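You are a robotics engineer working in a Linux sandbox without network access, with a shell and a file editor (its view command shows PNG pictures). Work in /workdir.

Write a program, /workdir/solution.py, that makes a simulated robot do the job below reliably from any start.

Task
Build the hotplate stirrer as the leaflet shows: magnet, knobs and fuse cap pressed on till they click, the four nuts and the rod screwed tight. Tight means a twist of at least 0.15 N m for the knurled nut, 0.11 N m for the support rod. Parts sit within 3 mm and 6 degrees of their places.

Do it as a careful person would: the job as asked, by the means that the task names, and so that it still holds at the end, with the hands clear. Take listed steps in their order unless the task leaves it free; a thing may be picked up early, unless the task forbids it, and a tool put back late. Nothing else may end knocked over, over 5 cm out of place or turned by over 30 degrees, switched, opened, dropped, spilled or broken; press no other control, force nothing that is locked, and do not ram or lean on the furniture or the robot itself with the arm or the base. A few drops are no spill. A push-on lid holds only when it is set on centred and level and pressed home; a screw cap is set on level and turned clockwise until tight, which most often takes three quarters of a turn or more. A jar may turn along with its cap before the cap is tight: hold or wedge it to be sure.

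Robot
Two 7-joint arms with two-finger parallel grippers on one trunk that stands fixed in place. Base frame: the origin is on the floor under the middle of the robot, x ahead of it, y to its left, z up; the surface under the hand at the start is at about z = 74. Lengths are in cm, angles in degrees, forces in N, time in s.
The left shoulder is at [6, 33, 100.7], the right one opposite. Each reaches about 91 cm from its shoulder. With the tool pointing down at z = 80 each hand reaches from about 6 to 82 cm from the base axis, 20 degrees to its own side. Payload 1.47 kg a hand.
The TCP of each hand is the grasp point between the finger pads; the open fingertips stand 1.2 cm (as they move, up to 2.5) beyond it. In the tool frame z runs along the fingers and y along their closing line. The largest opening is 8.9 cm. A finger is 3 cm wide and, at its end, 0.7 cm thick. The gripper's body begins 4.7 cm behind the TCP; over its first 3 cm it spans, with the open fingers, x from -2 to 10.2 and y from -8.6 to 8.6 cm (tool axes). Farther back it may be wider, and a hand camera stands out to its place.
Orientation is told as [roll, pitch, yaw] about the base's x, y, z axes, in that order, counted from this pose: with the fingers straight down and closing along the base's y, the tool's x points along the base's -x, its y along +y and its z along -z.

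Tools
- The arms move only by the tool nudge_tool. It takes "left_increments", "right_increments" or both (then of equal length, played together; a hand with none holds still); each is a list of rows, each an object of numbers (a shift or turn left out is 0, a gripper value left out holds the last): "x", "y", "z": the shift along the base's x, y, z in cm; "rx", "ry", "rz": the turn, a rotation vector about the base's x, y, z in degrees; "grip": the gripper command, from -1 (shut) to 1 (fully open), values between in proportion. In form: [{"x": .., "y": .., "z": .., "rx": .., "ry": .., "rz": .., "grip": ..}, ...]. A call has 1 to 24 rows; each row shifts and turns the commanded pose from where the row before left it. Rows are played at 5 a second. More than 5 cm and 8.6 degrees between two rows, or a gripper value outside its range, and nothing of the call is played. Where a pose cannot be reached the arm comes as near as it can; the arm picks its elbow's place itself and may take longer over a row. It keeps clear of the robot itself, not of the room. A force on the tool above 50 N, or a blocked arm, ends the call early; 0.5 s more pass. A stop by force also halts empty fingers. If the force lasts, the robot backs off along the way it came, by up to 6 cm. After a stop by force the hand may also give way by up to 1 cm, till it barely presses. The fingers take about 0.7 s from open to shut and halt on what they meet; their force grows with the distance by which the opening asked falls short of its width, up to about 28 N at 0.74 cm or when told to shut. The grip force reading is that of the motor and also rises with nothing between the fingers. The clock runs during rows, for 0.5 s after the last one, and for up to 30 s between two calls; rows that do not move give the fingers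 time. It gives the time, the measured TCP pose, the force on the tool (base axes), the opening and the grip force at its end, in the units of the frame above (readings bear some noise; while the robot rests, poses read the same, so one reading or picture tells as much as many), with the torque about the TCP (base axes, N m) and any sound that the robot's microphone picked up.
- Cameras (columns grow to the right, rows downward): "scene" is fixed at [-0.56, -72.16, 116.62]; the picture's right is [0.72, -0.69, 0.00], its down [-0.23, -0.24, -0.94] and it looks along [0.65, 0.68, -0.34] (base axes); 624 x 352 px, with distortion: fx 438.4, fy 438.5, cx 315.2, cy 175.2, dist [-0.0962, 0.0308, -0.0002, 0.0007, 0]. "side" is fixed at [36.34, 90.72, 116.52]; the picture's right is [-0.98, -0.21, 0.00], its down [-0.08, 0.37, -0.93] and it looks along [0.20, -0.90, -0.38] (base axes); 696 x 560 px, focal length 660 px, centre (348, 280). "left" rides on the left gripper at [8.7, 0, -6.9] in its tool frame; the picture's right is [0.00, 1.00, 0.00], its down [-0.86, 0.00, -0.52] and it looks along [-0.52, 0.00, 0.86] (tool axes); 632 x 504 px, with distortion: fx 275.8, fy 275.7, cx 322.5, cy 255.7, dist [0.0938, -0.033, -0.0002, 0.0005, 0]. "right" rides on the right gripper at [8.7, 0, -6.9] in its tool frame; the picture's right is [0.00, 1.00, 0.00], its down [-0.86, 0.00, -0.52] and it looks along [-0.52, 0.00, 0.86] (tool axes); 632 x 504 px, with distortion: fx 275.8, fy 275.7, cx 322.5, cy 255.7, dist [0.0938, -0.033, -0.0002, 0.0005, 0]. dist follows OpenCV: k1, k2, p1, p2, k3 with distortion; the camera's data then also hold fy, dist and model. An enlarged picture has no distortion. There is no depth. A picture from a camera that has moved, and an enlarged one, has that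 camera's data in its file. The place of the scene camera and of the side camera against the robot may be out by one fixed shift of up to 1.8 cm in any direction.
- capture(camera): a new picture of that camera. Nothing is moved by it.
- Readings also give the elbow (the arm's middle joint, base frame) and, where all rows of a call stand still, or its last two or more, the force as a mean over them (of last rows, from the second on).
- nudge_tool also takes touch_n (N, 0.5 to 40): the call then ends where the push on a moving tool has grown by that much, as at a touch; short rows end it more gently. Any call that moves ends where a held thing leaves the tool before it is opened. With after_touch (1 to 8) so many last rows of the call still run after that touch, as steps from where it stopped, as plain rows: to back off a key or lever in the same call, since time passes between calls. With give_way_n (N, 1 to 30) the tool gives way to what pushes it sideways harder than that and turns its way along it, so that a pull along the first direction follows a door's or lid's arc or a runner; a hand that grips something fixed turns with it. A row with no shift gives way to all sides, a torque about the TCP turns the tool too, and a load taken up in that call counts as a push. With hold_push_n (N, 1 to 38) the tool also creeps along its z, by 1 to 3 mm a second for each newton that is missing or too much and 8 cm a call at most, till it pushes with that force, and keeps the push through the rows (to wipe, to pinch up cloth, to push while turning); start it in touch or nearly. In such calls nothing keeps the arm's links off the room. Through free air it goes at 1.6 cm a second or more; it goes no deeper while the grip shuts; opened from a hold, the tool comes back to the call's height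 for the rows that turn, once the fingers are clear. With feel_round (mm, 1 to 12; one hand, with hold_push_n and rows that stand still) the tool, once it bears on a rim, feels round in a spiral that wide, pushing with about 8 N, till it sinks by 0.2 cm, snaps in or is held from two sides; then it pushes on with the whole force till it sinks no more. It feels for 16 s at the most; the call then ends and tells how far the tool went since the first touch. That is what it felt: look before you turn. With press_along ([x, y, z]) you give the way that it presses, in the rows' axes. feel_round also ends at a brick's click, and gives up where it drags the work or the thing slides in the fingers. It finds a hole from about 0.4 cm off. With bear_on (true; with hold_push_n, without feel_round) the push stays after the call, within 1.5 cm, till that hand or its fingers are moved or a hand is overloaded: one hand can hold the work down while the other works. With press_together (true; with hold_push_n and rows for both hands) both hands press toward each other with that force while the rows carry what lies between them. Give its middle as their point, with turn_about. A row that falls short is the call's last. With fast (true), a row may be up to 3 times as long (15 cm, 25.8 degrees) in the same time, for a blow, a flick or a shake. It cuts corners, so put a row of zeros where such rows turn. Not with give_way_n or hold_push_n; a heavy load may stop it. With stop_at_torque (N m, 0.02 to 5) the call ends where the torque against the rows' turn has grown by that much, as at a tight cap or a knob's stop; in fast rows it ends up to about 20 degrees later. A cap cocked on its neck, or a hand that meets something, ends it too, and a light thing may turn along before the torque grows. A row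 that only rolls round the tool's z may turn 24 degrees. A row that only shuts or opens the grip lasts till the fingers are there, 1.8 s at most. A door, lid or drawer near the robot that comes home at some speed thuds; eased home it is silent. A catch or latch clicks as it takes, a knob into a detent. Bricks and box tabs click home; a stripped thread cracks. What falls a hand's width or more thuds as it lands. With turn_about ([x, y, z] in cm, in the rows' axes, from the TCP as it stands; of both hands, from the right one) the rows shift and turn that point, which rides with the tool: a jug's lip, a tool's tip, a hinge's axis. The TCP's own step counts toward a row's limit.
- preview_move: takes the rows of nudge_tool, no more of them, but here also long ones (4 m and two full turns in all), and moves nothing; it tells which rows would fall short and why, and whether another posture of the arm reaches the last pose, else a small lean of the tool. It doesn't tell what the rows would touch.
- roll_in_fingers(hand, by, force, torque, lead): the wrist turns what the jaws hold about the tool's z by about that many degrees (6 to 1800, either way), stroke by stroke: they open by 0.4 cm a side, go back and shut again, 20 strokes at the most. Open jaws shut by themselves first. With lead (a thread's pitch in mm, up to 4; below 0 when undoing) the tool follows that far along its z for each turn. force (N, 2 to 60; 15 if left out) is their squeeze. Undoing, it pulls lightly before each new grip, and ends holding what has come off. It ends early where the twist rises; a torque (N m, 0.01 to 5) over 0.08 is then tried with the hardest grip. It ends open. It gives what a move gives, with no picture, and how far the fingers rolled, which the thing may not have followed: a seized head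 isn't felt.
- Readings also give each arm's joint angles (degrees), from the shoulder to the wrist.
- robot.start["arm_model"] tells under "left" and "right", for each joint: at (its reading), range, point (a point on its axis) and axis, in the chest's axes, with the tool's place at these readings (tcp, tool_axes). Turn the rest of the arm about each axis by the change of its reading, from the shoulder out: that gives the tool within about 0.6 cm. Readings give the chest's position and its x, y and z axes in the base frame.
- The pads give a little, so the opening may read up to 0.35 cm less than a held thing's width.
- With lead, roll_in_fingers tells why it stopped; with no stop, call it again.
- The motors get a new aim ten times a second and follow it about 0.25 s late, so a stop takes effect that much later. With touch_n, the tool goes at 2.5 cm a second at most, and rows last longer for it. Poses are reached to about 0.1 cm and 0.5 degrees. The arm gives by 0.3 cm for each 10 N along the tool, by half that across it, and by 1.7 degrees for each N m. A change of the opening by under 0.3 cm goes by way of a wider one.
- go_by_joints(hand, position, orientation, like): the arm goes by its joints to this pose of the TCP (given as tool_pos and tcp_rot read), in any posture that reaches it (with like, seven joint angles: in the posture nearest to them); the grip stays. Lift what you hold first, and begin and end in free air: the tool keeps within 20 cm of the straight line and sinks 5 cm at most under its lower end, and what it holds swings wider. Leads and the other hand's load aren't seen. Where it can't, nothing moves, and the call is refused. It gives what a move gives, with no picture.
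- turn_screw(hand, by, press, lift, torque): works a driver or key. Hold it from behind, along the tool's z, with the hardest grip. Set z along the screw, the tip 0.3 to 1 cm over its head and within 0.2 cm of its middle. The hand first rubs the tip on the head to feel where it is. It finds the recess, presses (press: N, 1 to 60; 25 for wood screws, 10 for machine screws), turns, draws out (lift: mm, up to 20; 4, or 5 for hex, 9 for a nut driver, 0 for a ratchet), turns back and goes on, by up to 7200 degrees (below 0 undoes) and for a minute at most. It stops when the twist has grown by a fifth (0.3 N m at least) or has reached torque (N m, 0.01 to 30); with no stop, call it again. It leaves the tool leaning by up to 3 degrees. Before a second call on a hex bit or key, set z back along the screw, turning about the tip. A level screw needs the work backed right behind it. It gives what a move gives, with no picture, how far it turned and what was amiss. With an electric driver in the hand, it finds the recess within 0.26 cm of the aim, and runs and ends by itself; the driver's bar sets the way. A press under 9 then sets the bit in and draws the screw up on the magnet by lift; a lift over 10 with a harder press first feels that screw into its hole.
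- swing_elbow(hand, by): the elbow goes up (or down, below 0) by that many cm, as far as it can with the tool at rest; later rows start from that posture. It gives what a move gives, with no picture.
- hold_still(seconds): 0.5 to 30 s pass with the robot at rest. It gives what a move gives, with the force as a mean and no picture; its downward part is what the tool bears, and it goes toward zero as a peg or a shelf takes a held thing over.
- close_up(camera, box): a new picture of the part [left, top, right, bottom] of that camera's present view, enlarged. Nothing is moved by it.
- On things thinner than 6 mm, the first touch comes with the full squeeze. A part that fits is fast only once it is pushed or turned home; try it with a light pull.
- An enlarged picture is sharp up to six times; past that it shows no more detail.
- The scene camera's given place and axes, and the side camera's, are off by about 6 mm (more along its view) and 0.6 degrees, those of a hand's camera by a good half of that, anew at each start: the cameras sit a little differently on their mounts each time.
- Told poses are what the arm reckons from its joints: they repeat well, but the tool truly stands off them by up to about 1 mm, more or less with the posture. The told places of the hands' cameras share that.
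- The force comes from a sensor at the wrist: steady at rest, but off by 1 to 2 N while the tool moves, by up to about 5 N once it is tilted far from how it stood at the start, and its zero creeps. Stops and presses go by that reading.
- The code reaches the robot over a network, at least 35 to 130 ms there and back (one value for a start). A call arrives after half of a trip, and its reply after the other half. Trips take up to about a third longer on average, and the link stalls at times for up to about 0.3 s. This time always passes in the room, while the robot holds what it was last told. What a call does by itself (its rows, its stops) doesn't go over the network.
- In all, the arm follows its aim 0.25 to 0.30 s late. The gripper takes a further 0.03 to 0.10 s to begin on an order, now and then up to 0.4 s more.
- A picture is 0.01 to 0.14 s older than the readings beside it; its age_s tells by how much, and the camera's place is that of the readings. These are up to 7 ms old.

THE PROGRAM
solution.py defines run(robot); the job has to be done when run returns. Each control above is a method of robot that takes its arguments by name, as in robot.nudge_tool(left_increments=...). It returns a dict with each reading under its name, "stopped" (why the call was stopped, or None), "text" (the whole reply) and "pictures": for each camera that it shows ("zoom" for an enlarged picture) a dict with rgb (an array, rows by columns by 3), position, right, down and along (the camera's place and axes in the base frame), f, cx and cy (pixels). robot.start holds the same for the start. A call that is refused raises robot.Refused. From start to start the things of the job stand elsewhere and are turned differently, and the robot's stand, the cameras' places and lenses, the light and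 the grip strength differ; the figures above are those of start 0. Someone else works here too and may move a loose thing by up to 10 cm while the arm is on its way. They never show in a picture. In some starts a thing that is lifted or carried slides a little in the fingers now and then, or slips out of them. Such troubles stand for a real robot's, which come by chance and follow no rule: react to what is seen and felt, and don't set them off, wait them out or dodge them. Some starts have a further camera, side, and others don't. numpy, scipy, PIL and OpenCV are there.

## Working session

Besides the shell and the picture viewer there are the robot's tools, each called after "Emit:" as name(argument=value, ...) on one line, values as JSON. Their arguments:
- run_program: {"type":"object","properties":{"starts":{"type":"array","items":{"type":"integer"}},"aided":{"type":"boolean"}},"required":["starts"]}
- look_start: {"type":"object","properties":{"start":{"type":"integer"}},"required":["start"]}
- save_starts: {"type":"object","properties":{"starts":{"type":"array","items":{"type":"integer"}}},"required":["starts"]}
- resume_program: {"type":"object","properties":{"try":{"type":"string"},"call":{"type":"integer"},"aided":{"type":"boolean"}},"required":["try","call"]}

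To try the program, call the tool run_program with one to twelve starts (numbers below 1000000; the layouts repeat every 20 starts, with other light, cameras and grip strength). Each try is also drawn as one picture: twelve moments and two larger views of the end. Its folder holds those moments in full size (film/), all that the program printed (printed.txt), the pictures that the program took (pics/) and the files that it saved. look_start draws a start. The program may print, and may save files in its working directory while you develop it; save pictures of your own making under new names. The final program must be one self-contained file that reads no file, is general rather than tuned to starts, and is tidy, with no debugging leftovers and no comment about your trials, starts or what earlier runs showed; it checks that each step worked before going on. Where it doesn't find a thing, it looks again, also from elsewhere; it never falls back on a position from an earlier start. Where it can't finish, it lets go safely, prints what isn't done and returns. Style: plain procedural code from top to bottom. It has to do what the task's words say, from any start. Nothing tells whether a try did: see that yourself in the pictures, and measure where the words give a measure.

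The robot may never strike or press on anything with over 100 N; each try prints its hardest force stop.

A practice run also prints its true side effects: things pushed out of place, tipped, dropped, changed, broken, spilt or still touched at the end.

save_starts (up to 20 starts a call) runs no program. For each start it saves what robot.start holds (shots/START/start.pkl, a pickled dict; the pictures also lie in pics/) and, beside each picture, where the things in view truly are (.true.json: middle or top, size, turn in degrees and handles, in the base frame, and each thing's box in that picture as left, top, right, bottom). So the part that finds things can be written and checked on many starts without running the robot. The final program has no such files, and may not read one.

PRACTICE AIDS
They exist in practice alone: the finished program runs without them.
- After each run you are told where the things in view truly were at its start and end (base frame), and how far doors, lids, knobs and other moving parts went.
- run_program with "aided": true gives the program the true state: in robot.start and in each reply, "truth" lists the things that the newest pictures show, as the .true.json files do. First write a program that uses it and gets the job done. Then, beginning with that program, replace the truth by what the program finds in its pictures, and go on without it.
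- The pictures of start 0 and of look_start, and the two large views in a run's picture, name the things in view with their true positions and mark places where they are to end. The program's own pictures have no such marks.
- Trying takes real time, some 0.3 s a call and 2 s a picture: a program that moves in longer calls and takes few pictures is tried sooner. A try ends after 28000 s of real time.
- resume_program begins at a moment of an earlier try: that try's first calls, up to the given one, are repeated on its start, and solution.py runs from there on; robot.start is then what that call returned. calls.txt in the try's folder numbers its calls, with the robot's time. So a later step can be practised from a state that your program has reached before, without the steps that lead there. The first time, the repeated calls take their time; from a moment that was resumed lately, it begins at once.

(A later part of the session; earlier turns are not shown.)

View /workdir/tmp/v.png

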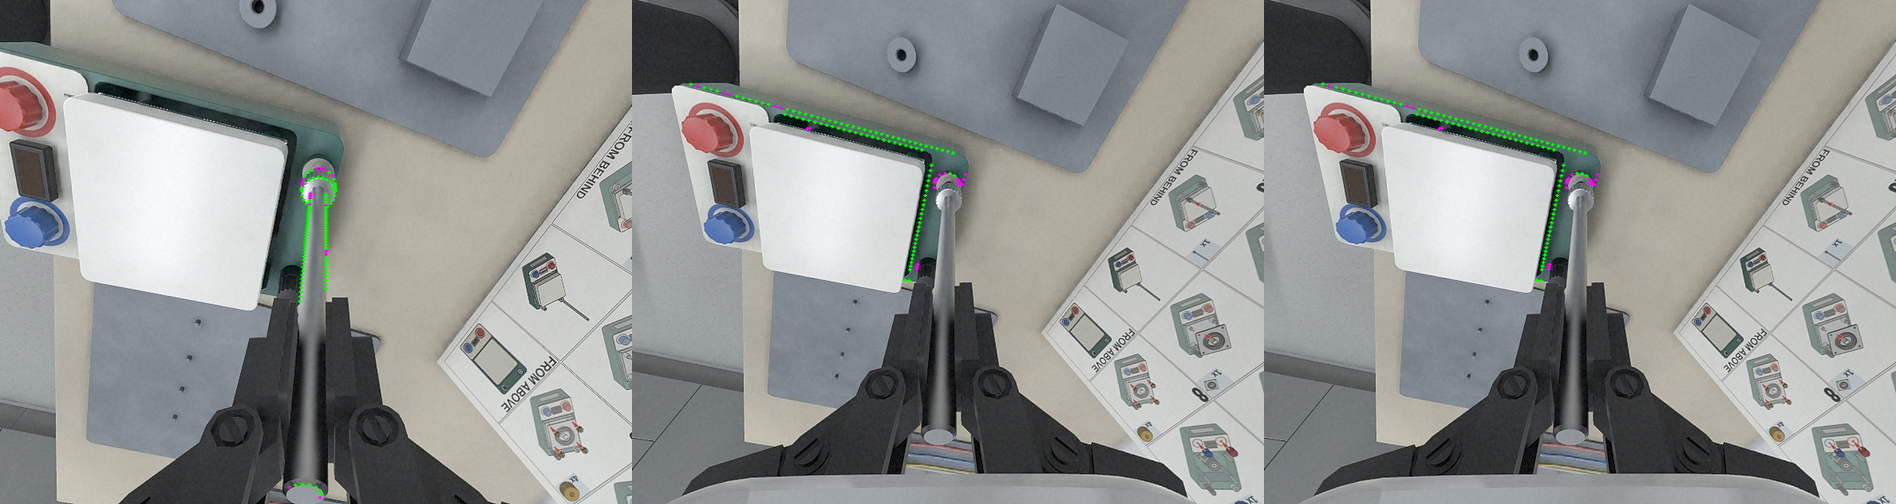

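```bash
cd /workdir; wc -l src/*; cat src/70_handle.py
```

```text
    12 src/00_head.py
   103 src/10_shapes.py
   296 src/20_fit.py
   295 src/30_find.py
    98 src/40_room.py
   246 src/50_move.py
   184 src/60_plan.py
   260 src/70_handle.py
   201 src/80_top.py
   148 src/85_screw.py
   203 src/90_job.py
  2046 total


# ---------------------------------------------------------------- surveying

# How many there are of each kind, in the order in which they are told apart best.
COUNTS = {'housing': 1, 'top': 1, 'shield': 1, 'heater': 1, 'rod': 1, 'fuse': 1, 'board': 1, 'panel': 1, 'magnet': 1,
          'motor': 1, 'red knob': 1, 'blue knob': 1, 'nut': 4, 'cap': 1, 'spacer': 4}

# Two rounds of lookouts for the left hand, mirrored for the right: x, y, z, lean and winding.
LOOKOUTS = [[(38, 23, 104, 0, 15), (60, 23, 104, 0, 15), (60, 23, 104, 25, 15)],
            [(48, 44, 102, 0, 15), (76, 33, 101, 35, 15), (44, 6, 102, 0, 40), (68, 12, 104, 25, 170)]]


def calibrate(job, hand):
    """Finds how a hand's camera sits on its mount, from the open fingers in its picture."""
    view = make_view(job['robot'].close_up(camera=hand, box=[130, 270, 510, 504])['pictures']['zoom'])
    error, support = camera_error(dict(view, camera=job['camera'][hand]), width_of(job, hand))
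    if support > job['calibrated'][hand]:
        job['camera_error'][hand], job['calibrated'][hand] = error, support


def survey(job):
    """Looks over the table with both hands, from new places each time, and lists the things that are not known yet."""
    rounds = job['surveys']
    job['surveys'] += 1
    views = []
    for hand in SIDE:
        take_turn(job, hand)
        own = []
        for x, y, z, lean, wound in LOOKOUTS[rounds % 2]:
            place = [x, y * SIDE[hand], z] + 5 * direction(100 * rounds) * (rounds > 1)
            travel(job, hand, within_reach(job, hand, pointing_down(job, hand, place, wound, lean)), 8.88)
            if job['calibrated'][hand] < 0.92:
                calibrate(job, hand)
            own.append(look(job, hand))
        tint = job['tint'].setdefault(hand, table_tint(own))
        for view in own:
            sort_colours(view, tint)
            view['hidden_by'] = view['hidden_by'][:1]
        views += own
    if not things_of(job, 'plates mat') or not things_of(job, 'parts mat'):
        job['chart'] = chart_of(views)
        job['things'] += [thing for thing in find_furniture(views, job['chart']) if not things_of(job, thing['kind'])]
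    for kind, count in COUNTS.items():
        missing = count - len(things_of(job, kind))
        if missing > 0:
            found = [(merit - 0.4 * sum(gap(pose[:3, 3], place) < 2 for place in job['mistaken']), pose)
                     for merit, pose in sightings(views, kind, job['things'])]
            job['things'] += [dict(kind=kind, pose=pose) for pose in best_of(found, missing)]


def set_pose(job, thing, pose):
    """Notes where a thing is. What is built into the housing moves with it."""
    thing['pose'] = pose
    for other in job['things']:
        if thing['kind'] == 'housing' and 'seat' in other:
            other['pose'] = pose @ other['seat']


def plausible(job, views, kind, pose):
    """Whether a fit can be the thing itself, and not just like edges of something else."""
    if kind == 'top':
        pixels = project(views[0], carry(pose, [[x, y, BOUNDS['top'][5]] for x in range(-4, 5) for y in range(-4, 5)]))[0]
        dark, light = np.percentile(sample(views[0]['lab'], pixels[None])[0, :, 0], [20, 80])
        return dark > max(40, 0.8 * light)
    lures = things_of(job, 'leaflet', 'rod') if kind != 'rod' else []
    return pose[2, 3] > TABLE - 1 and room_at(lures, middle_of(kind, pose)[None], np.zeros(1))[0] > 0.3


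def forget(job, thing):
    job['things'] = all_but(job, thing)
    job['mistaken'].append(middle_of(thing['kind'], thing['pose']))


def grounded(job, views, kind, pose):
    """The pose of a level thing, set down on what it stands on. Where that is sure, the camera's seat is learnt too."""
    x0, x1, y0, y1 = BOUNDS[kind][:4] + [-0.4, 0.4, -0.4, 0.4]
    levels = np.unique(ground_at(job, carry(pose, [[x, y, 0] for x in (x0, 0, x1) for y in (y0, 0, y1)])))
    near = 0.5 if len(levels) == 1 else 0.29
    if kind in ('rod', 'fuse') and levels.max() > TABLE + MAT:
        levels, near = [TABLE + MAT], 3.0
    rise = min(np.subtract(levels, pose[2, 3]), key=abs)
    if abs(rise) > near:
        return pose
    if near != 0.5 or kind in ON_MAT:
        return fit(views, SHAPES[kind], shifted(pose, [0, 0, rise]), [0.3, 0.3, 0.001, 0.01, 0.01, 2], 0.2)[0]
    hand = job['hand']
    pose, job['certainty'][hand] = fit_with_camera(views, SHAPES[kind], shifted(pose, [0, 0, rise]), job['certainty'][hand])
    job['camera_error'][hand] = np.linalg.solve(views[0]['tool'] @ job['camera'][hand], views[0]['camera'])
    return pose


def inspect(job, thing, hands=SIDE):
    """Measures a thing from near by, from two sides. Forgets it, and tells so, if it is not there."""
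    kind = thing['kind']
    middle, radius = middle_of(kind, thing['pose']), RADIUS[kind]
    distance = float(np.clip(9 + radius, 11, 18))
    span = min(7.0, 2.0 + radius) if thing.pop('fallen', False) else 2.0
    far = {hand: max(60, gap(middle, job['shoulder'][hand])) + 3 * (hand != job['hand']) for hand in SIDE}
    hands = sorted(SIDE, key=lambda hand: (hand not in hands, far[hand]))
    choices = ((hand, viewpoints(job, hand, thing, distance)) for hand in hands)
    hand, tools = next((choice for choice in choices if len(choice[1]) == 2), (None, ()))
    views = []
    for tool in tools:
        take_turn(job, hand)
        travel(job, hand, tool)
        views.append(look(job, hand, middle, radius + span + 0.5, thing))
    job['views'] = views
    pose, support = measure(views, kind, middle, span) if views else (None, 0)
    if support > (0.4 if kind == 'housing' else 0.5) and plausible(job, views, kind, pose):
        pose = grounded(job, views, kind, pose) if tilt_of(pose) < 0.5 else pose
        set_pose(job, thing, right_way_round(views, kind, pose, thing['pose']) if kind in ONE_WAY_UP else pose)
        return True
    # What was felt to go into its seat is looked for there more than once.
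    thing['credit'] = thing.get('credit', 0) - 1
    if thing['credit'] < 0:
        forget(job, thing)
    return False


def fetch(job, kind):
    """A loose thing of a kind, freshly measured; the one last handled comes first."""
    for searches in range(5):
        if searches:
            survey(job)
        loose = [thing for thing in things_of(job, kind) if 'seat' not in thing]
        for thing in sorted(loose, key=lambda thing: (not thing.get('handled'), thing['pose'][0, 3])):
            thing['goes'] = thing.get('goes', 0) + 1
            if thing['goes'] > 3 and 'felt' not in thing and kind in ('spacer', 'nut', 'cap'):
                forget(job, thing)
            elif inspect(job, thing):
                return thing
            elif thing['credit'] >= 0:
                break
    raise LookupError(f'no {kind} was found')


def track_housing(job, hand, trust):
    """Measures the housing anew from where the hand is. Its last pose is preferred by some share of the edges."""
    housing, slack = things_of(job, 'housing')[0], [0.3, 0.3, 0.001, 0.001, 0.001, 1.5]
    view = look(job, hand, subject=housing)
    pose, support = fit([view], SHAPES['housing'], housing['pose'], slack, 0.25)
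    turned = [housing['pose'] @ flat_pose(0, 0, 0, yaw) for yaw in np.arange(-4, 4.1, 0.5)]
    other = best_fit([view], SHAPES['housing'], best_of(scan(view, SHAPES['housing'], turned, 1.2, 0.12), 3), slack, 0.25)
    if other[1] > support + trust * (support > 0.5):
        pose, support = other
    if support < 0.4:
        job['housing_astray'] = True
        raise RuntimeError('the housing is not where it was')
    set_pose(job, housing, pose)


# ---------------------------------------------------------------- handling

def pick(job, thing, move):
    """Shuts the fingers on a thing, as a planned move says."""
    hand, take, grasp = move['hand'], move['take'], move['grasp']
    take_turn(job, hand)
    job['trying'] = (hand, take)
    ready = within_reach(job, hand, take @ pose_of([0, 0, -6.5 if thing['kind'] == 'rod' else -3.5]))
    travel(job, hand, ready, grasp['opening'])
    settle(job, hand, ready)
    thing['handled'] = True
    touched = move_to(job, hand, take, 0.35, touch_n=4)
    if touched and off_by(tool_of(job, hand), take) < 1.0:
        play(job, hand, [grip_row(grasp['width'] + 0.3)])
        touched = move_to(job, hand, take, 0.2, touch_n=4)
    if touched:
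        raise RuntimeError(f"the fingers met something at the {thing['kind']}")
    settle(job, hand, take)
    play(job, hand, [grip_row(0)])
    if not -0.45 < width_of(job, hand) - grasp['width'] < 0.25 or width_of(job, hand) < 0.02:
        raise RuntimeError(f"the fingers missed the {thing['kind']}")
    job['held'] = dict(hand=hand, thing=thing, pose=np.linalg.inv(grasp['pose']), width=width_of(job, hand))
    job['held']['origin'] = take @ job['held']['pose']
    thing.update(felt=True, credit=0)
    job['trying'] = (hand, move['put'])


def lift(job):
    held = job['held']
    if shift_by(job, held['hand'], [0, 0, 2.0], 0.4, touch_n=9):
        let_go(job)
        raise RuntimeError(f"the {held['thing']['kind']} is caught")


def let_go(job):
    """Opens the fingers a little and draws them back."""
    hand = job['hand']
    kind = job['held']['thing']['kind'] if job['held'] else None
    job['held'] = None
    play(job, hand, [grip_row(width_of(job, hand) + (1.5 if kind in ('shield', 'housing') else LOOSE))])
    move_to(job, hand, within_reach(job, hand, tool_of(job, hand) @ pose_of([0, 0, -6.5 if kind == 'rod' else -4])), 1.0)


def set_down(job, put):
    """Lowers the held thing till the tool is at a pose, or till it touches, and lets go."""
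    hand = job['hand']
    travel(job, hand, shifted(put, [0, 0, 2.0]))
    settle(job, hand, shifted(put, [0, 0, 2.0]))
    shift_by(job, hand, [0, 0, -2.05], 0.15, touch_n=3)
    if job['held']['thing']['kind'] in ('rod', 'fuse') and tool_of(job, hand)[2, 3] > put[2, 3] + 0.4:
        play(job, hand, [{}] * 5, hold_push_n=4, press_along=[0, 0, -1], feel_round=3)
    let_go(job)


def set_aside(job, thing, hands, shunned=()):
    """Stands a thing upright on a free place, where one of the hands can take it from above."""
    kind, places = thing['kind'], free_places(job, thing, hands, list(shunned))
    lying = [(cost, pose @ centred(kind, np.array([0, 0, BOUNDS[kind][1]]), turn([0, 90, 0]))) for cost, pose in places]
    on_head = tilt_of(thing['pose']) > 130
    if on_head:
        # What stands on its head gets only as far as its side in one go.
        thing['pose'] = end_for_end(kind, thing['pose'])
        places = [(cost + 2 * drop, shifted(pose, [0, 0, drop])) for cost, pose in lying for drop in (0, 0.6, 1.2)]
    move = plan(job, thing, grasps_of(kind, 55, 1.2 if kind == 'nut' else 0.55), places)
    if move is None and kind not in SYMMETRY and tilt_of(thing['pose']) > 50:
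        # What lies too awkwardly to be stood up is first laid down anew, with its top toward the robot.
        places = [(cost, pose) for cost, pose in lying if pose[0, 2] < -0.4 and pose[:3, 2] @ thing['pose'][:3, 2] < 0.8]
        move = plan(job, thing, lying_grasps(kind), [(cost, like) for cost, pose in places for like in like_poses(kind, pose)])
    if move is None:
        raise RuntimeError(f'the {kind} cannot be taken where it is')
    pick(job, thing, move)
    lift(job)
    set_down(job, move['put'])
    thing['set_aside'] = True
    if on_head:
        thing['pose'] = end_for_end(kind, thing['pose'])


def check_hold(job):
    """Measures how the held thing sits in the fingers."""
    held = job['held']
    kind, tool = held['thing']['kind'], tool_of(job, held['hand'])
    shape, guess = SHAPES[kind], tool @ held['pose']
    view = look(job, held['hand'], middle_of(kind, guess), RADIUS[kind] + 1.5, held['thing'])
    swivel = 3.0 if kind in SYMMETRY else 1.0 if kind == 'rod' else 0.2
    reach = 0.7 if kind == 'shield' else 0.2
    pose, support = fit([view], shape, guess, [0.15, 0.05, 0.04, swivel, swivel, swivel], reach, tool[:3, :3])
    slid = [(tool @ pose_of([x, 0, z + 2], turn([0, swing, 0])) @ pose_of([0, 0, -2]) @ held['pose'])
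            for x, z, swing in product((-0.3, 0, 0.3), (0, 0.3, 0.6, 1.0), (-14, -7, 0, 7, 14))]
    for guess in best_of(scan(view, shape, slid, 0.1, 0.1), 3) if support < 0.65 else ():
        other, other_support = fit([view], shape, guess, [0.3, 0.05, 0.3, swivel, 6, swivel], 0.2, tool[:3, :3])
        if other_support > support + 0.12:
            pose, support = other, other_support
    if support < 0.35:
        raise RuntimeError(f'the {kind} is not seen in the fingers')
    held['thing']['pose'], held['pose'] = pose, np.linalg.inv(tool) @ pose


def recover(job):
    """After a setback: puts back what is held, or else draws the hand back."""
    job['setbacks'] += 1
    if job['trying']:
        job['failed'].append(job['trying'])
    job['trying'] = None
    if job['held']:
        set_down(job, job['held']['origin'] @ np.linalg.inv(job['held']['pose']))
    else:
        let_go(job)
```

```bash
cd /workdir; cat src/85_screw.py; cat src/90_job.py
```

```text
# ---------------------------------------------------------------- screwing

# For what is screwed: the z in the housing at which its thread begins, the pitch, and the twist that counts as tight.
THREADS = {'nut': (8.95, 0.1, 0.15), 'rod': (6.6, 0.125, 0.11)}
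LAST_TURN = 30


def free_windings(job, hand, point, width, things):
    """The two ends of the widest sweep that a hand pointing down at a point has room for, in clockwise order."""
    runs, points = [[]], hand_points(width)
    for wound in range(15, 340, 9):
        if arm_room(job, hand, pointing_down(job, hand, point, wound), points, things).min() > 0:
            runs[-1].append(wound)
        else:
            runs.append([])
    sweep = max(runs, key=len)
    if len(sweep) < 7:
        raise RuntimeError('there is no room to turn the hand')
    return (sweep[-1], sweep[0])[::SIDE[hand]]


def roll_by(job, hand, angle, sink=0.0, **options):
    """Turns a hand that points down clockwise by an angle, while it sinks. Tells whether it was stopped."""
    count = max(1, int(np.ceil(abs(angle) / 24)))
    return play(job, hand, [dict(rz=-angle / count, z=-sink / count)] * count, **options)


def shut_on(job, hand, kind):
    play(job, hand, [grip_row(0)])
    if abs(width_of(job, hand) - GRIPS[kind][0][4]) > 0.3:
        raise RuntimeError(f'the fingers missed the {kind}')


def loosen(job, hand, kind):
    play(job, hand, [grip_row(GRIPS[kind][0][4] + LOOSE)])


def screw_down(job, seat):
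    """Turns the held thing down its thread, stroke by stroke, till it is stiff. The fingers end loose round it."""
    hand, held = job['hand'], job['held']
    kind, foot, tool = held['thing']['kind'], held['thing']['pose'][:3, 3], tool_of(job, hand)
    pitch, depth, top = THREADS[kind][1], max(0, foot[2] - seat[2, 3]), np.r_[foot[:2], tool[2, 3]]
    start, end = free_windings(job, hand, top - [0, 0, depth - 0.1], held['width'] + LOOSE, all_but(job, held['thing']))
    if kind == 'rod':
        # The rod must not be let go before its thread has caught.
        angles = np.arange(0, max(9, SIDE[hand] * (wound_now(job, hand) - end)), 8)
        poses = [pose_of(foot, turn([0, 0, -angle])) @ shifted(tool, -foot - [0, 0, pitch * angle / 360]) for angle in angles]
        play(job, hand, rows_along(poses), stop_at_torque=0.06)
    elif not min(start, end) - 10 < wound_now(job, hand) < max(start, end) + 10:
        # Something stands between the hand's camera and its sweep, so the hand goes round overhead.
        let_go(job)
        travel(job, hand, pointing_down(job, hand, top + [0, 0, 3], start))
        settle(job, hand, pointing_down(job, hand, top + [0, 0, 3], start))
        if move_to(job, hand, pointing_down(job, hand, top, start), 0.35, touch_n=4):
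            raise RuntimeError('the fingers met something at the nut')
    job['held'], turned, stiff = None, 0, 0
    while True:
        loosen(job, hand, kind)
        if SIDE[hand] * (wound_now(job, hand) - end) < LAST_TURN + 20:
            roll_by(job, hand, SIDE[hand] * (wound_now(job, hand) - start))
        wound = wound_now(job, hand)
        goal = pointing_down(job, hand, top - [0, 0, min(depth, pitch * turned / 360)], wound)
        if off_by(tool_of(job, hand), goal) > 0.25:
            move_to(job, hand, goal)
        if stiff == (2 if pitch * turned / 360 > 0.75 * depth - 0.1 else 4) or turned > 3200:
            return
        shut_on(job, hand, kind)
        sweep = SIDE[hand] * (wound - end)
        stopped = roll_by(job, hand, sweep, pitch * sweep / 360, stop_at_torque=0.06)
        stroke = SIDE[hand] * (wound - wound_now(job, hand))
        stiff = stiff + 1 if stopped and stroke < 10 else int(stopped)
        turned += max(20, stroke)


def tighten_nut(job):
    """Twists the nut with the hardest grip till the wrist feels more than the twist that counts as tight."""
    hand = job['hand']
    tool, beyond = tool_of(job, hand), 0.055
    for _ in range(10):
        shut_on(job, hand, 'nut')
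        stopped = play(job, hand, [dict(rz=-2.0)] * 20, stop_at_torque=THREADS['nut'][2] + beyond)
        play(job, hand, [dict(rz=-1.5)] * 5)
        loaded = twist_felt(job)
        loosen(job, hand, 'nut')
        # A nut that is down on the plate goes on bearing a twist; a jolt can stop the hand at one that is not.
        twist = abs(loaded - twist_felt(job))
        if twist > (0.08 if stopped else THREADS['nut'][2] + 0.025):
            return
        beyond *= 0.7 if twist > 0.08 else 1
        move_to(job, hand, tool)
    raise RuntimeError('the nut does not get tight')


def helping_pose(job, hand, rod):
    """The pose with which a hand best leans in to take the rod by its middle."""
    points, best = hand_points(3.0), (np.inf, None)
    things = all_but(job, rod) + [dict(kind='hand', pose=tool_of(job, OTHER[hand]))]
    for way, lean, height in product(range(0, 360, 10), (50, 60, 70), (8.5, 10, 11.5)):
        place = carry(rod['pose'], [0, 0, height])
        tools = [pose_of(place, turn([0, 0, way - angle]) @ turn([0, -lean, 0]) @ DOWN) for angle in (0, LAST_TURN)]
        tools += [tools[0] @ pose_of([0, 0, -back]) for back in (5, 12)]
        spare, wound = np.array([(spare_reach(job, hand, tool), winding(job, hand, tool)) for tool in tools]).T
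        aside = abs(wrapped(way - LAST_TURN / 2 + 30 * SIDE[hand] - heading(place - job['shoulder'][hand])))
        failures = sum(other == hand and off_by(tools[0], pose) < 5 for other, pose in job['failed'])
        cost = aside / 30 + abs(lean - 60) / 40 + 0.3 * max(0, 6 - spare.min()) + 2 * failures
        if cost < best[0] and spare.min() > 1.5 and np.abs(wound - 180).max() < 160 and np.ptp(wound) < 90:
            room = min(arm_room(job, hand, tool, points, things).min() for tool in tools)
            best = min(best, (cost + 2 * (2 - room) if room > 0.3 else np.inf, tools[0]), key=first)
    if best[1] is None:
        raise RuntimeError('there is no room for a second hand at the rod')
    return best[1]


def twist_felt(job):
    """The twist about the vertical that both wrists feel together."""
    return sum(job['read'][hand + '_torque'][2] for hand in SIDE)


def tighten_rod(job, rod):
    """One hand slips on the smooth rod before it is tight, so the other takes it lower down and both twist it."""
    upper, lower = job['hand'], OTHER[job['hand']]
    roll_by(job, upper, SIDE[upper] * (wound_now(job, upper) - 180) - LAST_TURN / 2)
    move_to(job, upper, pointing_down(job, upper, carry(rod['pose'], [0, 0, 20.6]), wound_now(job, upper)))
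    tool = helping_pose(job, lower, rod)
    job['trying'] = (lower, tool)
    try:
        travel(job, lower, tool @ pose_of([0, 0, -12]), 3.0)
        move_to(job, lower, tool @ pose_of([0, 0, -5]))
        if move_to(job, lower, tool, 0.5, touch_n=5) or off_by(tool_of(job, lower), tool) > 1:
            raise RuntimeError('the second hand did not get to the rod')
        twists = []
        while len(twists) < 2 or (len(twists) < 6 and max(twists) < THREADS['rod'][2] + 0.015):
            for hand in SIDE:
                shut_on(job, hand, 'rod')
            play_both(job, {hand: [dict(rz=-LAST_TURN / 20)] * 20 for hand in SIDE})
            loaded = twist_felt(job)
            play_both(job, {hand: [grip_row(2.5)] for hand in SIDE})
            twists.append(loaded - twist_felt(job))
            play_both(job, {hand: [dict(rz=LAST_TURN / 4)] * 4 for hand in SIDE})
        # The fingers creep once the hands rest, so the twist that is read is about half of that during the stroke.
        if max(*twists, 2 * np.mean(twists)) < THREADS['rod'][2]:
            raise RuntimeError('the rod does not get tight')
    finally:
        loosen(job, lower, 'rod')
        move_to(job, lower, within_reach(job, lower, tool_of(job, lower) @ pose_of([0, 0, -12])))
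        park(job, lower)


# ---------------------------------------------------------------- the job

# The steps in the leaflet's order. Each has a kind, the x, y and z of its foot in the housing once it is home,
# the z at which it first meets its seat, and the force with which it is pushed there.
STEPS = [('fuse', 11.31, -5, 5.8, 8.0, 4), ('board', -9.0, 0, 3.6, 4.5, 6), ('motor', SOCKET, 0, 1.4, 2.3, 8),
         ('cap', 11.31, -5, 7.5, 9.0, 16), ('panel', -8.9, 0, 5.8, 7.4, 5), ('magnet', SOCKET, 0, 4.6, 5.55, 12),
         ('red knob', -9.6, 4.62, 6.2, 7.4, 16), ('blue knob', -9.6, -4.62, 6.2, 7.4, 16),
         ('shield', SOCKET, 0, 5.8, 9.33, 4), *[('spacer', x, y, 5.95, 9.33, 4) for x, y in STUDS],
         ('heater', SOCKET, 0, 7.95, 9.33, 6), *[('nut', x, y, 8.3, 9.33, 4) for x, y in STUDS],
         ('top', SOCKET, 0, TOP_FOOT, 9.33, 4), ('rod', 11.31, 5, 5.8, 7.1, 4)]
CLICKING = ('cap', 'magnet', 'red knob', 'blue knob')


def new_job(robot):
    start = robot.start
    job = dict(robot=robot, read={}, things=[], hand='left', held=None, trying=None, clicked=False, housing_astray=True,
               setbacks=0, surveys=0, drags=0, failed=[], mistaken=[], tint={})
    note(job, start)
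    job['shoulder'] = {hand: np.array(start['chest position']) + [6, 33 * side, 0] for hand, side in SIDE.items()}
    job['lens'] = {hand: start['pictures'][hand] for hand in SIDE}
    job['camera'] = {hand: np.linalg.inv(tool_of(job, hand)) @ make_view(job['lens'][hand])['camera'] for hand in SIDE}
    job['camera_error'] = {hand: np.eye(4) for hand in SIDE}
    job['certainty'] = {hand: np.diag(1 / np.r_[0.07, 0.07, 0.05, np.radians([0.25] * 3)] ** 2) for hand in SIDE}
    job['calibrated'] = {hand: 0.0 for hand in SIDE}
    return job


def seat_of(job, step, z=None):
    return things_of(job, 'housing')[0]['pose'] @ pose_of([step[1], step[2], step[3] if z is None else z])


def squared_up(kind, pose, seat):
    """A seat's pose, turned as nearly like a thing's pose as the thing's symmetry allows."""
    own = heading(pose[:3, 0] + np.cross(pose[:3, 1], [0, 0, 1]))
    return flat_pose(*seat[:3, 3], own + (wrapped(heading(seat[:3, 0]) - own, SYMMETRY[kind]) if kind in SYMMETRY else 0))


def is_at(kind, pose, seat, above=0.25, aside=0.75):
    """Whether a thing stands square on a seat, or at most some way above and beside it."""
    turned = np.linalg.norm(turn_vector(squared_up(kind, pose, seat)[:3, :3] @ pose[:3, :3].T))
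    return gap(pose[:3, 3], seat[:3, 3]) < aside and -0.4 < pose[2, 3] - seat[2, 3] < above and turned < 5


def set_housing(job):
    """Drags the housing by its divider to where the arms reach all its seats. Tells whether it stands there."""
    housing = fetch(job, 'housing')
    place = housing_place(job)
    shut = any('seat' in panel for panel in things_of(job, 'panel'))
    if gap(place[:3, 3], housing['pose'][:3, 3]) < 0.9 + 0.5 * job['drags'] or job['drags'] > 4 or shut:
        # The other hand measures it too, which teaches that hand how its camera sits.
        pose = housing['pose']
        return inspect(job, housing, [OTHER[job['hand']]]) and off_by(pose, housing['pose']) < 2
    if any(len(things_of(job, kind)) < count for kind, count in COUNTS.items()):
        survey(job)
    for thing in in_the_way(job, place):
        if not inspect(job, thing):
            return False
        set_aside(job, thing, ['right'], [dict(housing, pose=place)])
    job['drags'] += 1
    move = plan(job, housing, grasps_of('housing', 35), [(0, place)])
    if move is None:
        raise RuntimeError('the housing cannot be taken')
    pick(job, housing, move)
    shift = place[:3, 3] - housing['pose'][:3, 3]
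    shift_by(job, move['hand'], shift * (1 + 0.6 / np.linalg.norm(shift)), 0.6, touch_n=30)
    let_go(job)
    return False


def put_in(job, step, put):
    """Brings the held thing over its seat, lowers it and pushes it as deep as it goes without turning."""
    kind, _, _, foot, rim, push = step
    held, hand = job['held'], job['hand']
    foot = THREADS[kind][0] if kind in THREADS else foot
    rise = max(rim, 5.0) + 1.2 - foot
    travel(job, hand, shifted(put, [0, 0, rise]))
    for trust in (0.2, 0, 0):
        check_hold(job)
        track_housing(job, hand, trust)
        seat = squared_up(kind, held['thing']['pose'], seat_of(job, step, foot))
        put = seat @ np.linalg.inv(held['pose'])
        settle(job, hand, shifted(put, [0, 0, rise]), held['pose'][:3, 3])
        if not move_to(job, hand, shifted(put, [0, 0, rim - foot + 0.5]), 0.4, touch_n=4):
            settle(job, hand, shifted(put, [0, 0, rim - foot + 0.5]), held['pose'][:3, 3])
            shift_by(job, hand, [0, 0, foot - rim - 0.75], 0.12, touch_n=2.5)
        margin = min(0.6 * (rim - foot), max(0.3, 0.2 * (rim - foot)))
        feel = dict(feel_round=3) if held['thing']['pose'][2, 3] > seat[2, 3] + margin else {}
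        play(job, hand, [{}] * 5, hold_push_n=push, press_along=[0, 0, -1], **feel)
        if held['thing']['pose'][2, 3] < seat[2, 3] + margin or (kind in CLICKING and job['clicked']):
            return
        shift_by(job, hand, [0, 0, seat[2, 3] + rise - held['thing']['pose'][2, 3]], 0.5, touch_n=9)
    raise RuntimeError(f'the {kind} does not go into its seat')


def press_home(job, step):
    """Presses on a thing with shut fingers till it clicks."""
    kind = step[0]
    top = seat_of(job, step, step[3] + BOUNDS[kind][5] + tip_reach(0))
    options = [(0, pose @ pose_of([0, 0, 0], DOWN)) for pose in like_poses('cap', top)]
    others = [thing for thing in job['things'] if thing['kind'] != kind]
    for hand in sorted(SIDE, key=lambda hand: hand != job['hand']):
        tool = best_tool(job, hand, options, 100, hand_points(0), others, 9)[1]
        if tool is not None:
            take_turn(job, hand)
            travel(job, hand, shifted(tool, [0, 0, 2]), 0)
            shift_by(job, hand, [0, 0, -2.3], 0.12, touch_n=3)
            for force in (15, 28):
                if not job['clicked']:
                    play(job, hand, [{}] * 6, hold_push_n=force)
            shift_by(job, hand, [0, 0, 4], 1.0)
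            return
    raise RuntimeError(f'no hand reaches the {kind}')


def seen_home(job, thing, step):
    """Whether a thing sits in its seat, as seen from where the hand is or else from two sides."""
    kind = thing['kind']
    seat = squared_up(kind, thing['pose'], seat_of(job, step))
    where_left, thing['pose'] = pose_of([*thing['pose'][:2, 3], seat[2, 3]], seat[:3, :3]), seat
    view = look(job, job['hand'], middle_of(kind, seat), RADIUS[kind] + 1.5, thing)
    fits = (fit([view], SHAPES[kind], guess, [0.05, 0.05, 0.4, 1, 1, 1], 0.25) for guess in (seat, where_left))
    return (any(support > 0.5 and is_at(kind, pose, seat) for pose, support in fits)
            or (inspect(job, thing) and is_at(kind, thing['pose'], seat)))


def build_in(job, step):
    """One go at a step. Tells whether the step is done."""
    kind = step[0]
    thing = fetch(job, kind)
    home, seat = seat_of(job, step), seat_of(job, step, THREADS[kind][0] if kind in THREADS else None)
    started = is_at(kind, thing['pose'], home, seat[2, 3] - home[2, 3] + 0.25)
    job['clicked'] = job['clicked'] and started
    if kind == 'top':
        carry_top(job, thing, seat)
    elif kind in THREADS or not started:
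        grasps = grasps_of(kind, 0 if kind in (*CLICKING, *THREADS, 'shield', 'heater') else 35)
        move = plan(job, thing, grasps, [(0, pose) for pose in like_poses(kind, seat) if pose[2, 2] > 0])
        if move is None and kind in ON_MAT:
            raise RuntimeError(f'no hand can bring the {kind} to its seat')
        if move is None or (move['cost'] > 6 and not thing.get('set_aside') and kind not in ON_MAT):
            # If it has been set aside before, it is the seat that may be out of reach.
            job['housing_astray'] = thing.get('set_aside', False)
            set_aside(job, thing, [hand for hand in SIDE if reach_over(job, hand, seat[:3, 3] + [0, 0, 5]) > 1.5] or SIDE)
            return False
        pick(job, thing, move)
        if not started:
            lift(job)
            put_in(job, step, move['put'])
        if kind in THREADS:
            screw_down(job, seat_of(job, step))
            thing['pose'][2, 3] = home[2, 3]
            tighten_nut(job) if kind == 'nut' else tighten_rod(job, thing)
        let_go(job)
        thing['credit'] = 2
    job['trying'] = None
    if kind == 'top':
        centre_top(job, thing)
    elif not seen_home(job, thing, step):
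        job['housing_astray'] = not inspect(job, things_of(job, 'housing')[0])
        raise RuntimeError(f'the {kind} is not in its seat')
    if kind in CLICKING and not job['clicked']:
        press_home(job, step)
    thing['seat'] = np.linalg.inv(things_of(job, 'housing')[0]['pose']) @ squared_up(kind, thing['pose'], seat_of(job, step))
    job['clicked'] = False
    return True


def persevere(job, step):
    """Goes at a step, with the housing in place, till it is done or has failed too often."""
    failures = (RuntimeError, job['robot'].Refused)
    troubled = False
    for _ in range(16):
        try:
            if troubled:
                recover(job)
            troubled = False
            if job['housing_astray']:
                job['housing_astray'] = not set_housing(job)
            elif build_in(job, step):
                return
        except failures as trouble:
            print('setback:', trouble)
            troubled = True
    raise LookupError(f'the {step[0]} could not be built in')


def run(robot):
    job = new_job(robot)
    for done, step in enumerate(STEPS):
        try:
            persevere(job, step)
        except LookupError as trouble:
            print(f'Stopped: {trouble}. Not done:', ', '.join(step[0] for step in STEPS[done:]))
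            break
    for hand in SIDE:
        try:
            if held_by(job, hand):
                recover(job)
            park(job, hand)
        except (RuntimeError, robot.Refused) as trouble:
            print(f'The {hand} hand is not clear:', trouble)
```

```bash
cd /workdir; cat src/40_room.py; cat tmp/fin.py; cat tmp/t68.py
```

```text
# ---------------------------------------------------------------- reach and room

SIDE = {'left': 1, 'right': -1}
OTHER = {'left': 'right', 'right': 'left'}
DOWN = np.diag([-1.0, 1.0, -1.0])
ARM_LENGTH, WRIST_OFFSET, HAND_LENGTH = 64.9, 7.6, 24.7


def wrist_of(job, hand, tool):
    """The middle of the wrist, which stands off the tool's axis toward the shoulder."""
    shoulder = local(tool, job['shoulder'][hand])
    return carry(tool, WRIST_OFFSET * direction(heading(shoulder)) - [0, 0, HAND_LENGTH])


def spare_reach(job, hand, tool):
    """By how much the arm could stretch further; below 0 where it is too short, too folded or too far across the trunk."""
    arm = wrist_of(job, hand, tool) - job['shoulder'][hand]
    return min(ARM_LENGTH - np.linalg.norm(arm), np.linalg.norm(arm) - 18, (75 + SIDE[hand] * heading(arm)) / 3)


def winding(job, hand, tool):
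    """How far the last joint is turned: between its stops near 5 and 355, where the camera is toward the shoulder."""
    return SIDE[hand] * heading(local(tool, job['shoulder'][hand])) % 360


def pointing_down(job, hand, position, wound, lean=0.0):
    """A tool pose with a given winding, leaning away from the shoulder."""
    away = heading(position - job['shoulder'][hand])
    return pose_of(position, turn(-lean * direction(away + 90)) @ turn([0, 0, away + SIDE[hand] * wound]) @ DOWN)


def surface(shape, step, margin):
    """Points on the solids of a shape, each with the margin that it needs as a fourth number."""
    ticks = lambda a, b: np.linspace(a, b, 2 + int((b - a) / step))
    points = []
    for x0, x1, y0, y1, z0, z1 in shape.get('blocks', ()):
        grid = np.stack(np.meshgrid(ticks(x0, x1), ticks(y0, y1), ticks(z0, z1)), -1).reshape(-1, 3)
        points += list(grid[((grid == [x0, y0, z0]) | (grid == [x1, y1, z1])).any(1)])
    for x, y, radius, z0, z1 in shape.get('posts', ()):
        points += [radius * direction(way) + [x, y, z] for way in range(0, 360, 30) for z in ticks(z0, z1)]
    return np.column_stack([points, np.full(len(points), margin)])


def hand_points(width):
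    """Points all over a hand at an opening, in the tool frame."""
    blocks = finger_shape(width)['blocks']
    wrist = [[0, 0, -z, 5.2] for z in range(15, 28, 2)]
    return np.vstack([surface(dict(blocks=blocks[0::4] + blocks[1::4]), 0.45, 0.07),
                      surface(dict(blocks=blocks[2::4] + blocks[3::4]), 0.9, 0.3),
                      surface(dict(blocks=HAND_BLOCKS), 1.3, 0.7), wrist])


def distance_to(shape, points):
    """How far points, given in the frame of a shape, lie outside its solids."""
    overs = [np.maximum(np.array(block[0::2]) - points, points - block[1::2]) for block in shape.get('blocks', ())]
    overs += [np.column_stack([gap(points.T, (x, y)) - radius, np.maximum(z0 - points[:, 2], points[:, 2] - z1)])
              for x, y, radius, z0, z1 in shape.get('posts', ())]
    return np.min([np.linalg.norm(np.maximum(over, 0), axis=1) + np.minimum(over.max(1), 0) for over in overs], 0)


def room_at(things, points, margins):
    """How much room each point has to the table and the things, beyond its margin; 2 cm at the most."""
    room = np.minimum(points[:, 2] - TABLE - margins, 2.0)
    for thing in things:
        shape, inner = SHAPES[thing['kind']], local(thing['pose'], points)
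        bounds = BOUNDS[thing['kind']]
        near = np.maximum(bounds[0::2] - inner, inner - bounds[1::2]).max(1) < margins + 2
        if near.any():
            room[near] = np.minimum(room[near], distance_to(shape, inner[near]) - margins[near])
    return room


def arm_room(job, hand, tool, points, things):
    """The room of points given in the tool frame, and of the forearm."""
    wrist = wrist_of(job, hand, tool)
    along = job['shoulder'][hand] + [0, 0, 10] - wrist
    forearm = wrist + np.outer(np.arange(0, 30, 3), along / np.linalg.norm(along))
    return room_at(things, np.vstack([carry(tool, points[:, :3]), forearm]), np.r_[points[:, 3], np.full(len(forearm), 5.5)])


def ground_at(job, places):
    """The height of the table or of the mats, with all that is fixed on them, under each place."""
    heights = np.full(len(places), TABLE)
    for thing in things_of(job, 'plates mat', 'parts mat', 'tray'):
        x, y, _ = local(thing['pose'], places).T
        for x0, x1, y0, y1, _, top in blocks_of(SHAPES[thing['kind']]):
            heights = np.maximum(heights, (TABLE + top) * ((x > x0) & (x < x1) & (y > y0) & (y < y1)))
    return heights


def things_of(job, *kinds):
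    return [thing for thing in job['things'] if thing['kind'] in kinds]


def all_but(job, subject):
    return [thing for thing in job['things'] if thing is not subject]
import sys; sys.path.insert(0,'/workdir')
from fitlib import *
import json,os,re
def pic(run,n,name='zoom'):
    d=json.load(open(f'{run}/pics/{n:03d}_{name}.json')); d['rgb']=cv2.imread(f'{run}/pics/{n:03d}_{name}.png')[...,::-1].copy(); return d
ref=pickle.load(open('runs/034_start1048/job_000_fuse.pkl','rb'))
CAM=ref['camera']
def errors(run):
    ns=[int(f[:3]) for f in sorted(os.listdir(run+'/pics')) if f.endswith('zoom.json')][:14]
    out={}
    for n in ns:
        d=pic(run,n)
        if abs(d['cy']-82)>25 or not 440<d['f']<520: continue
        hand='left' if d['position'][1]>0 else 'right'
        e,s=camera_error(dict(make_view(d),camera=CAM[hand]),8.88); print(hand,e[:3,3],turn_vector(e[:3,:3]),s)
        if s>out.get(hand,(0,0))[1]: out[hand]=(e,s)
    return {h:v[0] for h,v in out.items()}
def view_of(run,n,hand,err,width):
    d=pic(run,n); v=make_view(d,err[hand]); v['tool']=make_view(d)['camera']@np.linalg.inv(CAM[hand])
    v['hidden_by']=[(dict(blocks=finger_shape(width)['blocks']+HAND_BLOCKS[:2]),v['tool'])]
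    return v
exec(open('/workdir/tmp/fin.py').read())
run='runs/035_start1068'; err=errors(run)
vs=[view_of(run,n,'left',err,0.0) for n in (886,888)]
for v in vs: print(v['tool'][:3,3])
pose,s=measure(vs,'rod',np.array([59.2,17.5,85.2]),2.0); print('rod',pose[:3,3],pose[:3,2],s)
v=view_of(run,899,'left',err,1.0); tool=v['tool']; print('tool',tool[:3,3],tool[:3,:3])
g=grasps_of('rod',0)[0]; guess=tool@np.linalg.inv(g['pose']); print('guess',guess[:3,3])
p,s=fit([v],SHAPES['rod'],guess,[0.15,0.05,0.04,1,1,1],0.2,tool[:3,:3]); print('fit',p[:3,3],local(tool,p[:3,3]),p[:3,2],s)
ims=[draw(v,SHAPES['rod'],p)]
for x,z,sw in product((0,),(0,0.5,1),(-10,-6,-3,0,3,6,10)):
    g2=tool @ pose_of([x, 0, z + 2], turn([0, sw, 0])) @ pose_of([0, 0, -2]) @np.linalg.inv(g['pose'])
    p2,s2=fit([v],SHAPES['rod'],g2,[0.3,0.05,0.3,1,6,1],0.2,tool[:3,:3]); print(z,sw,local(tool,p2[:3,3]),round(tilt_of(p2),1),round(float(s2),2))
H=flat_pose(55.8,2.9,TABLE,6); print('boss',carry(H,[11.31,5,7.1]))
v=view_of(run,900,'left',err,1.0)
v['hidden_by']+=[(SHAPES['top'],H@pose_of([SOCKET,0,TOP_FOOT])),(SHAPES['panel'],H@pose_of([-8.9,0,5.8])),(SHAPES['rod'],p),(SHAPES['cap'],H@pose_of([11.31,-5,7.5])),(SHAPES['shield'],H@pose_of([SOCKET,0,5.8]))]
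slack=[0.3, 0.3, 0.001, 0.001, 0.001, 1.5]
h,s=fit([v],SHAPES['housing'],H,slack,0.25); print(h[:3,3],heading(h[:3,0]),s,carry(h,[11.31,5,7.1])); ims.append(draw(v,SHAPES['housing'],h))
turned = [H @ flat_pose(0, 0, 0, yaw) for yaw in np.arange(-4, 4.1, 0.5)]
h,s = best_fit([v], SHAPES['housing'], best_of(scan(v, SHAPES['housing'], turned, 1.2, 0.12), 3), slack, 0.25); print(h[:3,3],heading(h[:3,0]),s); ims.append(draw(v,SHAPES['housing'],h))
save('v.png',ims)
```

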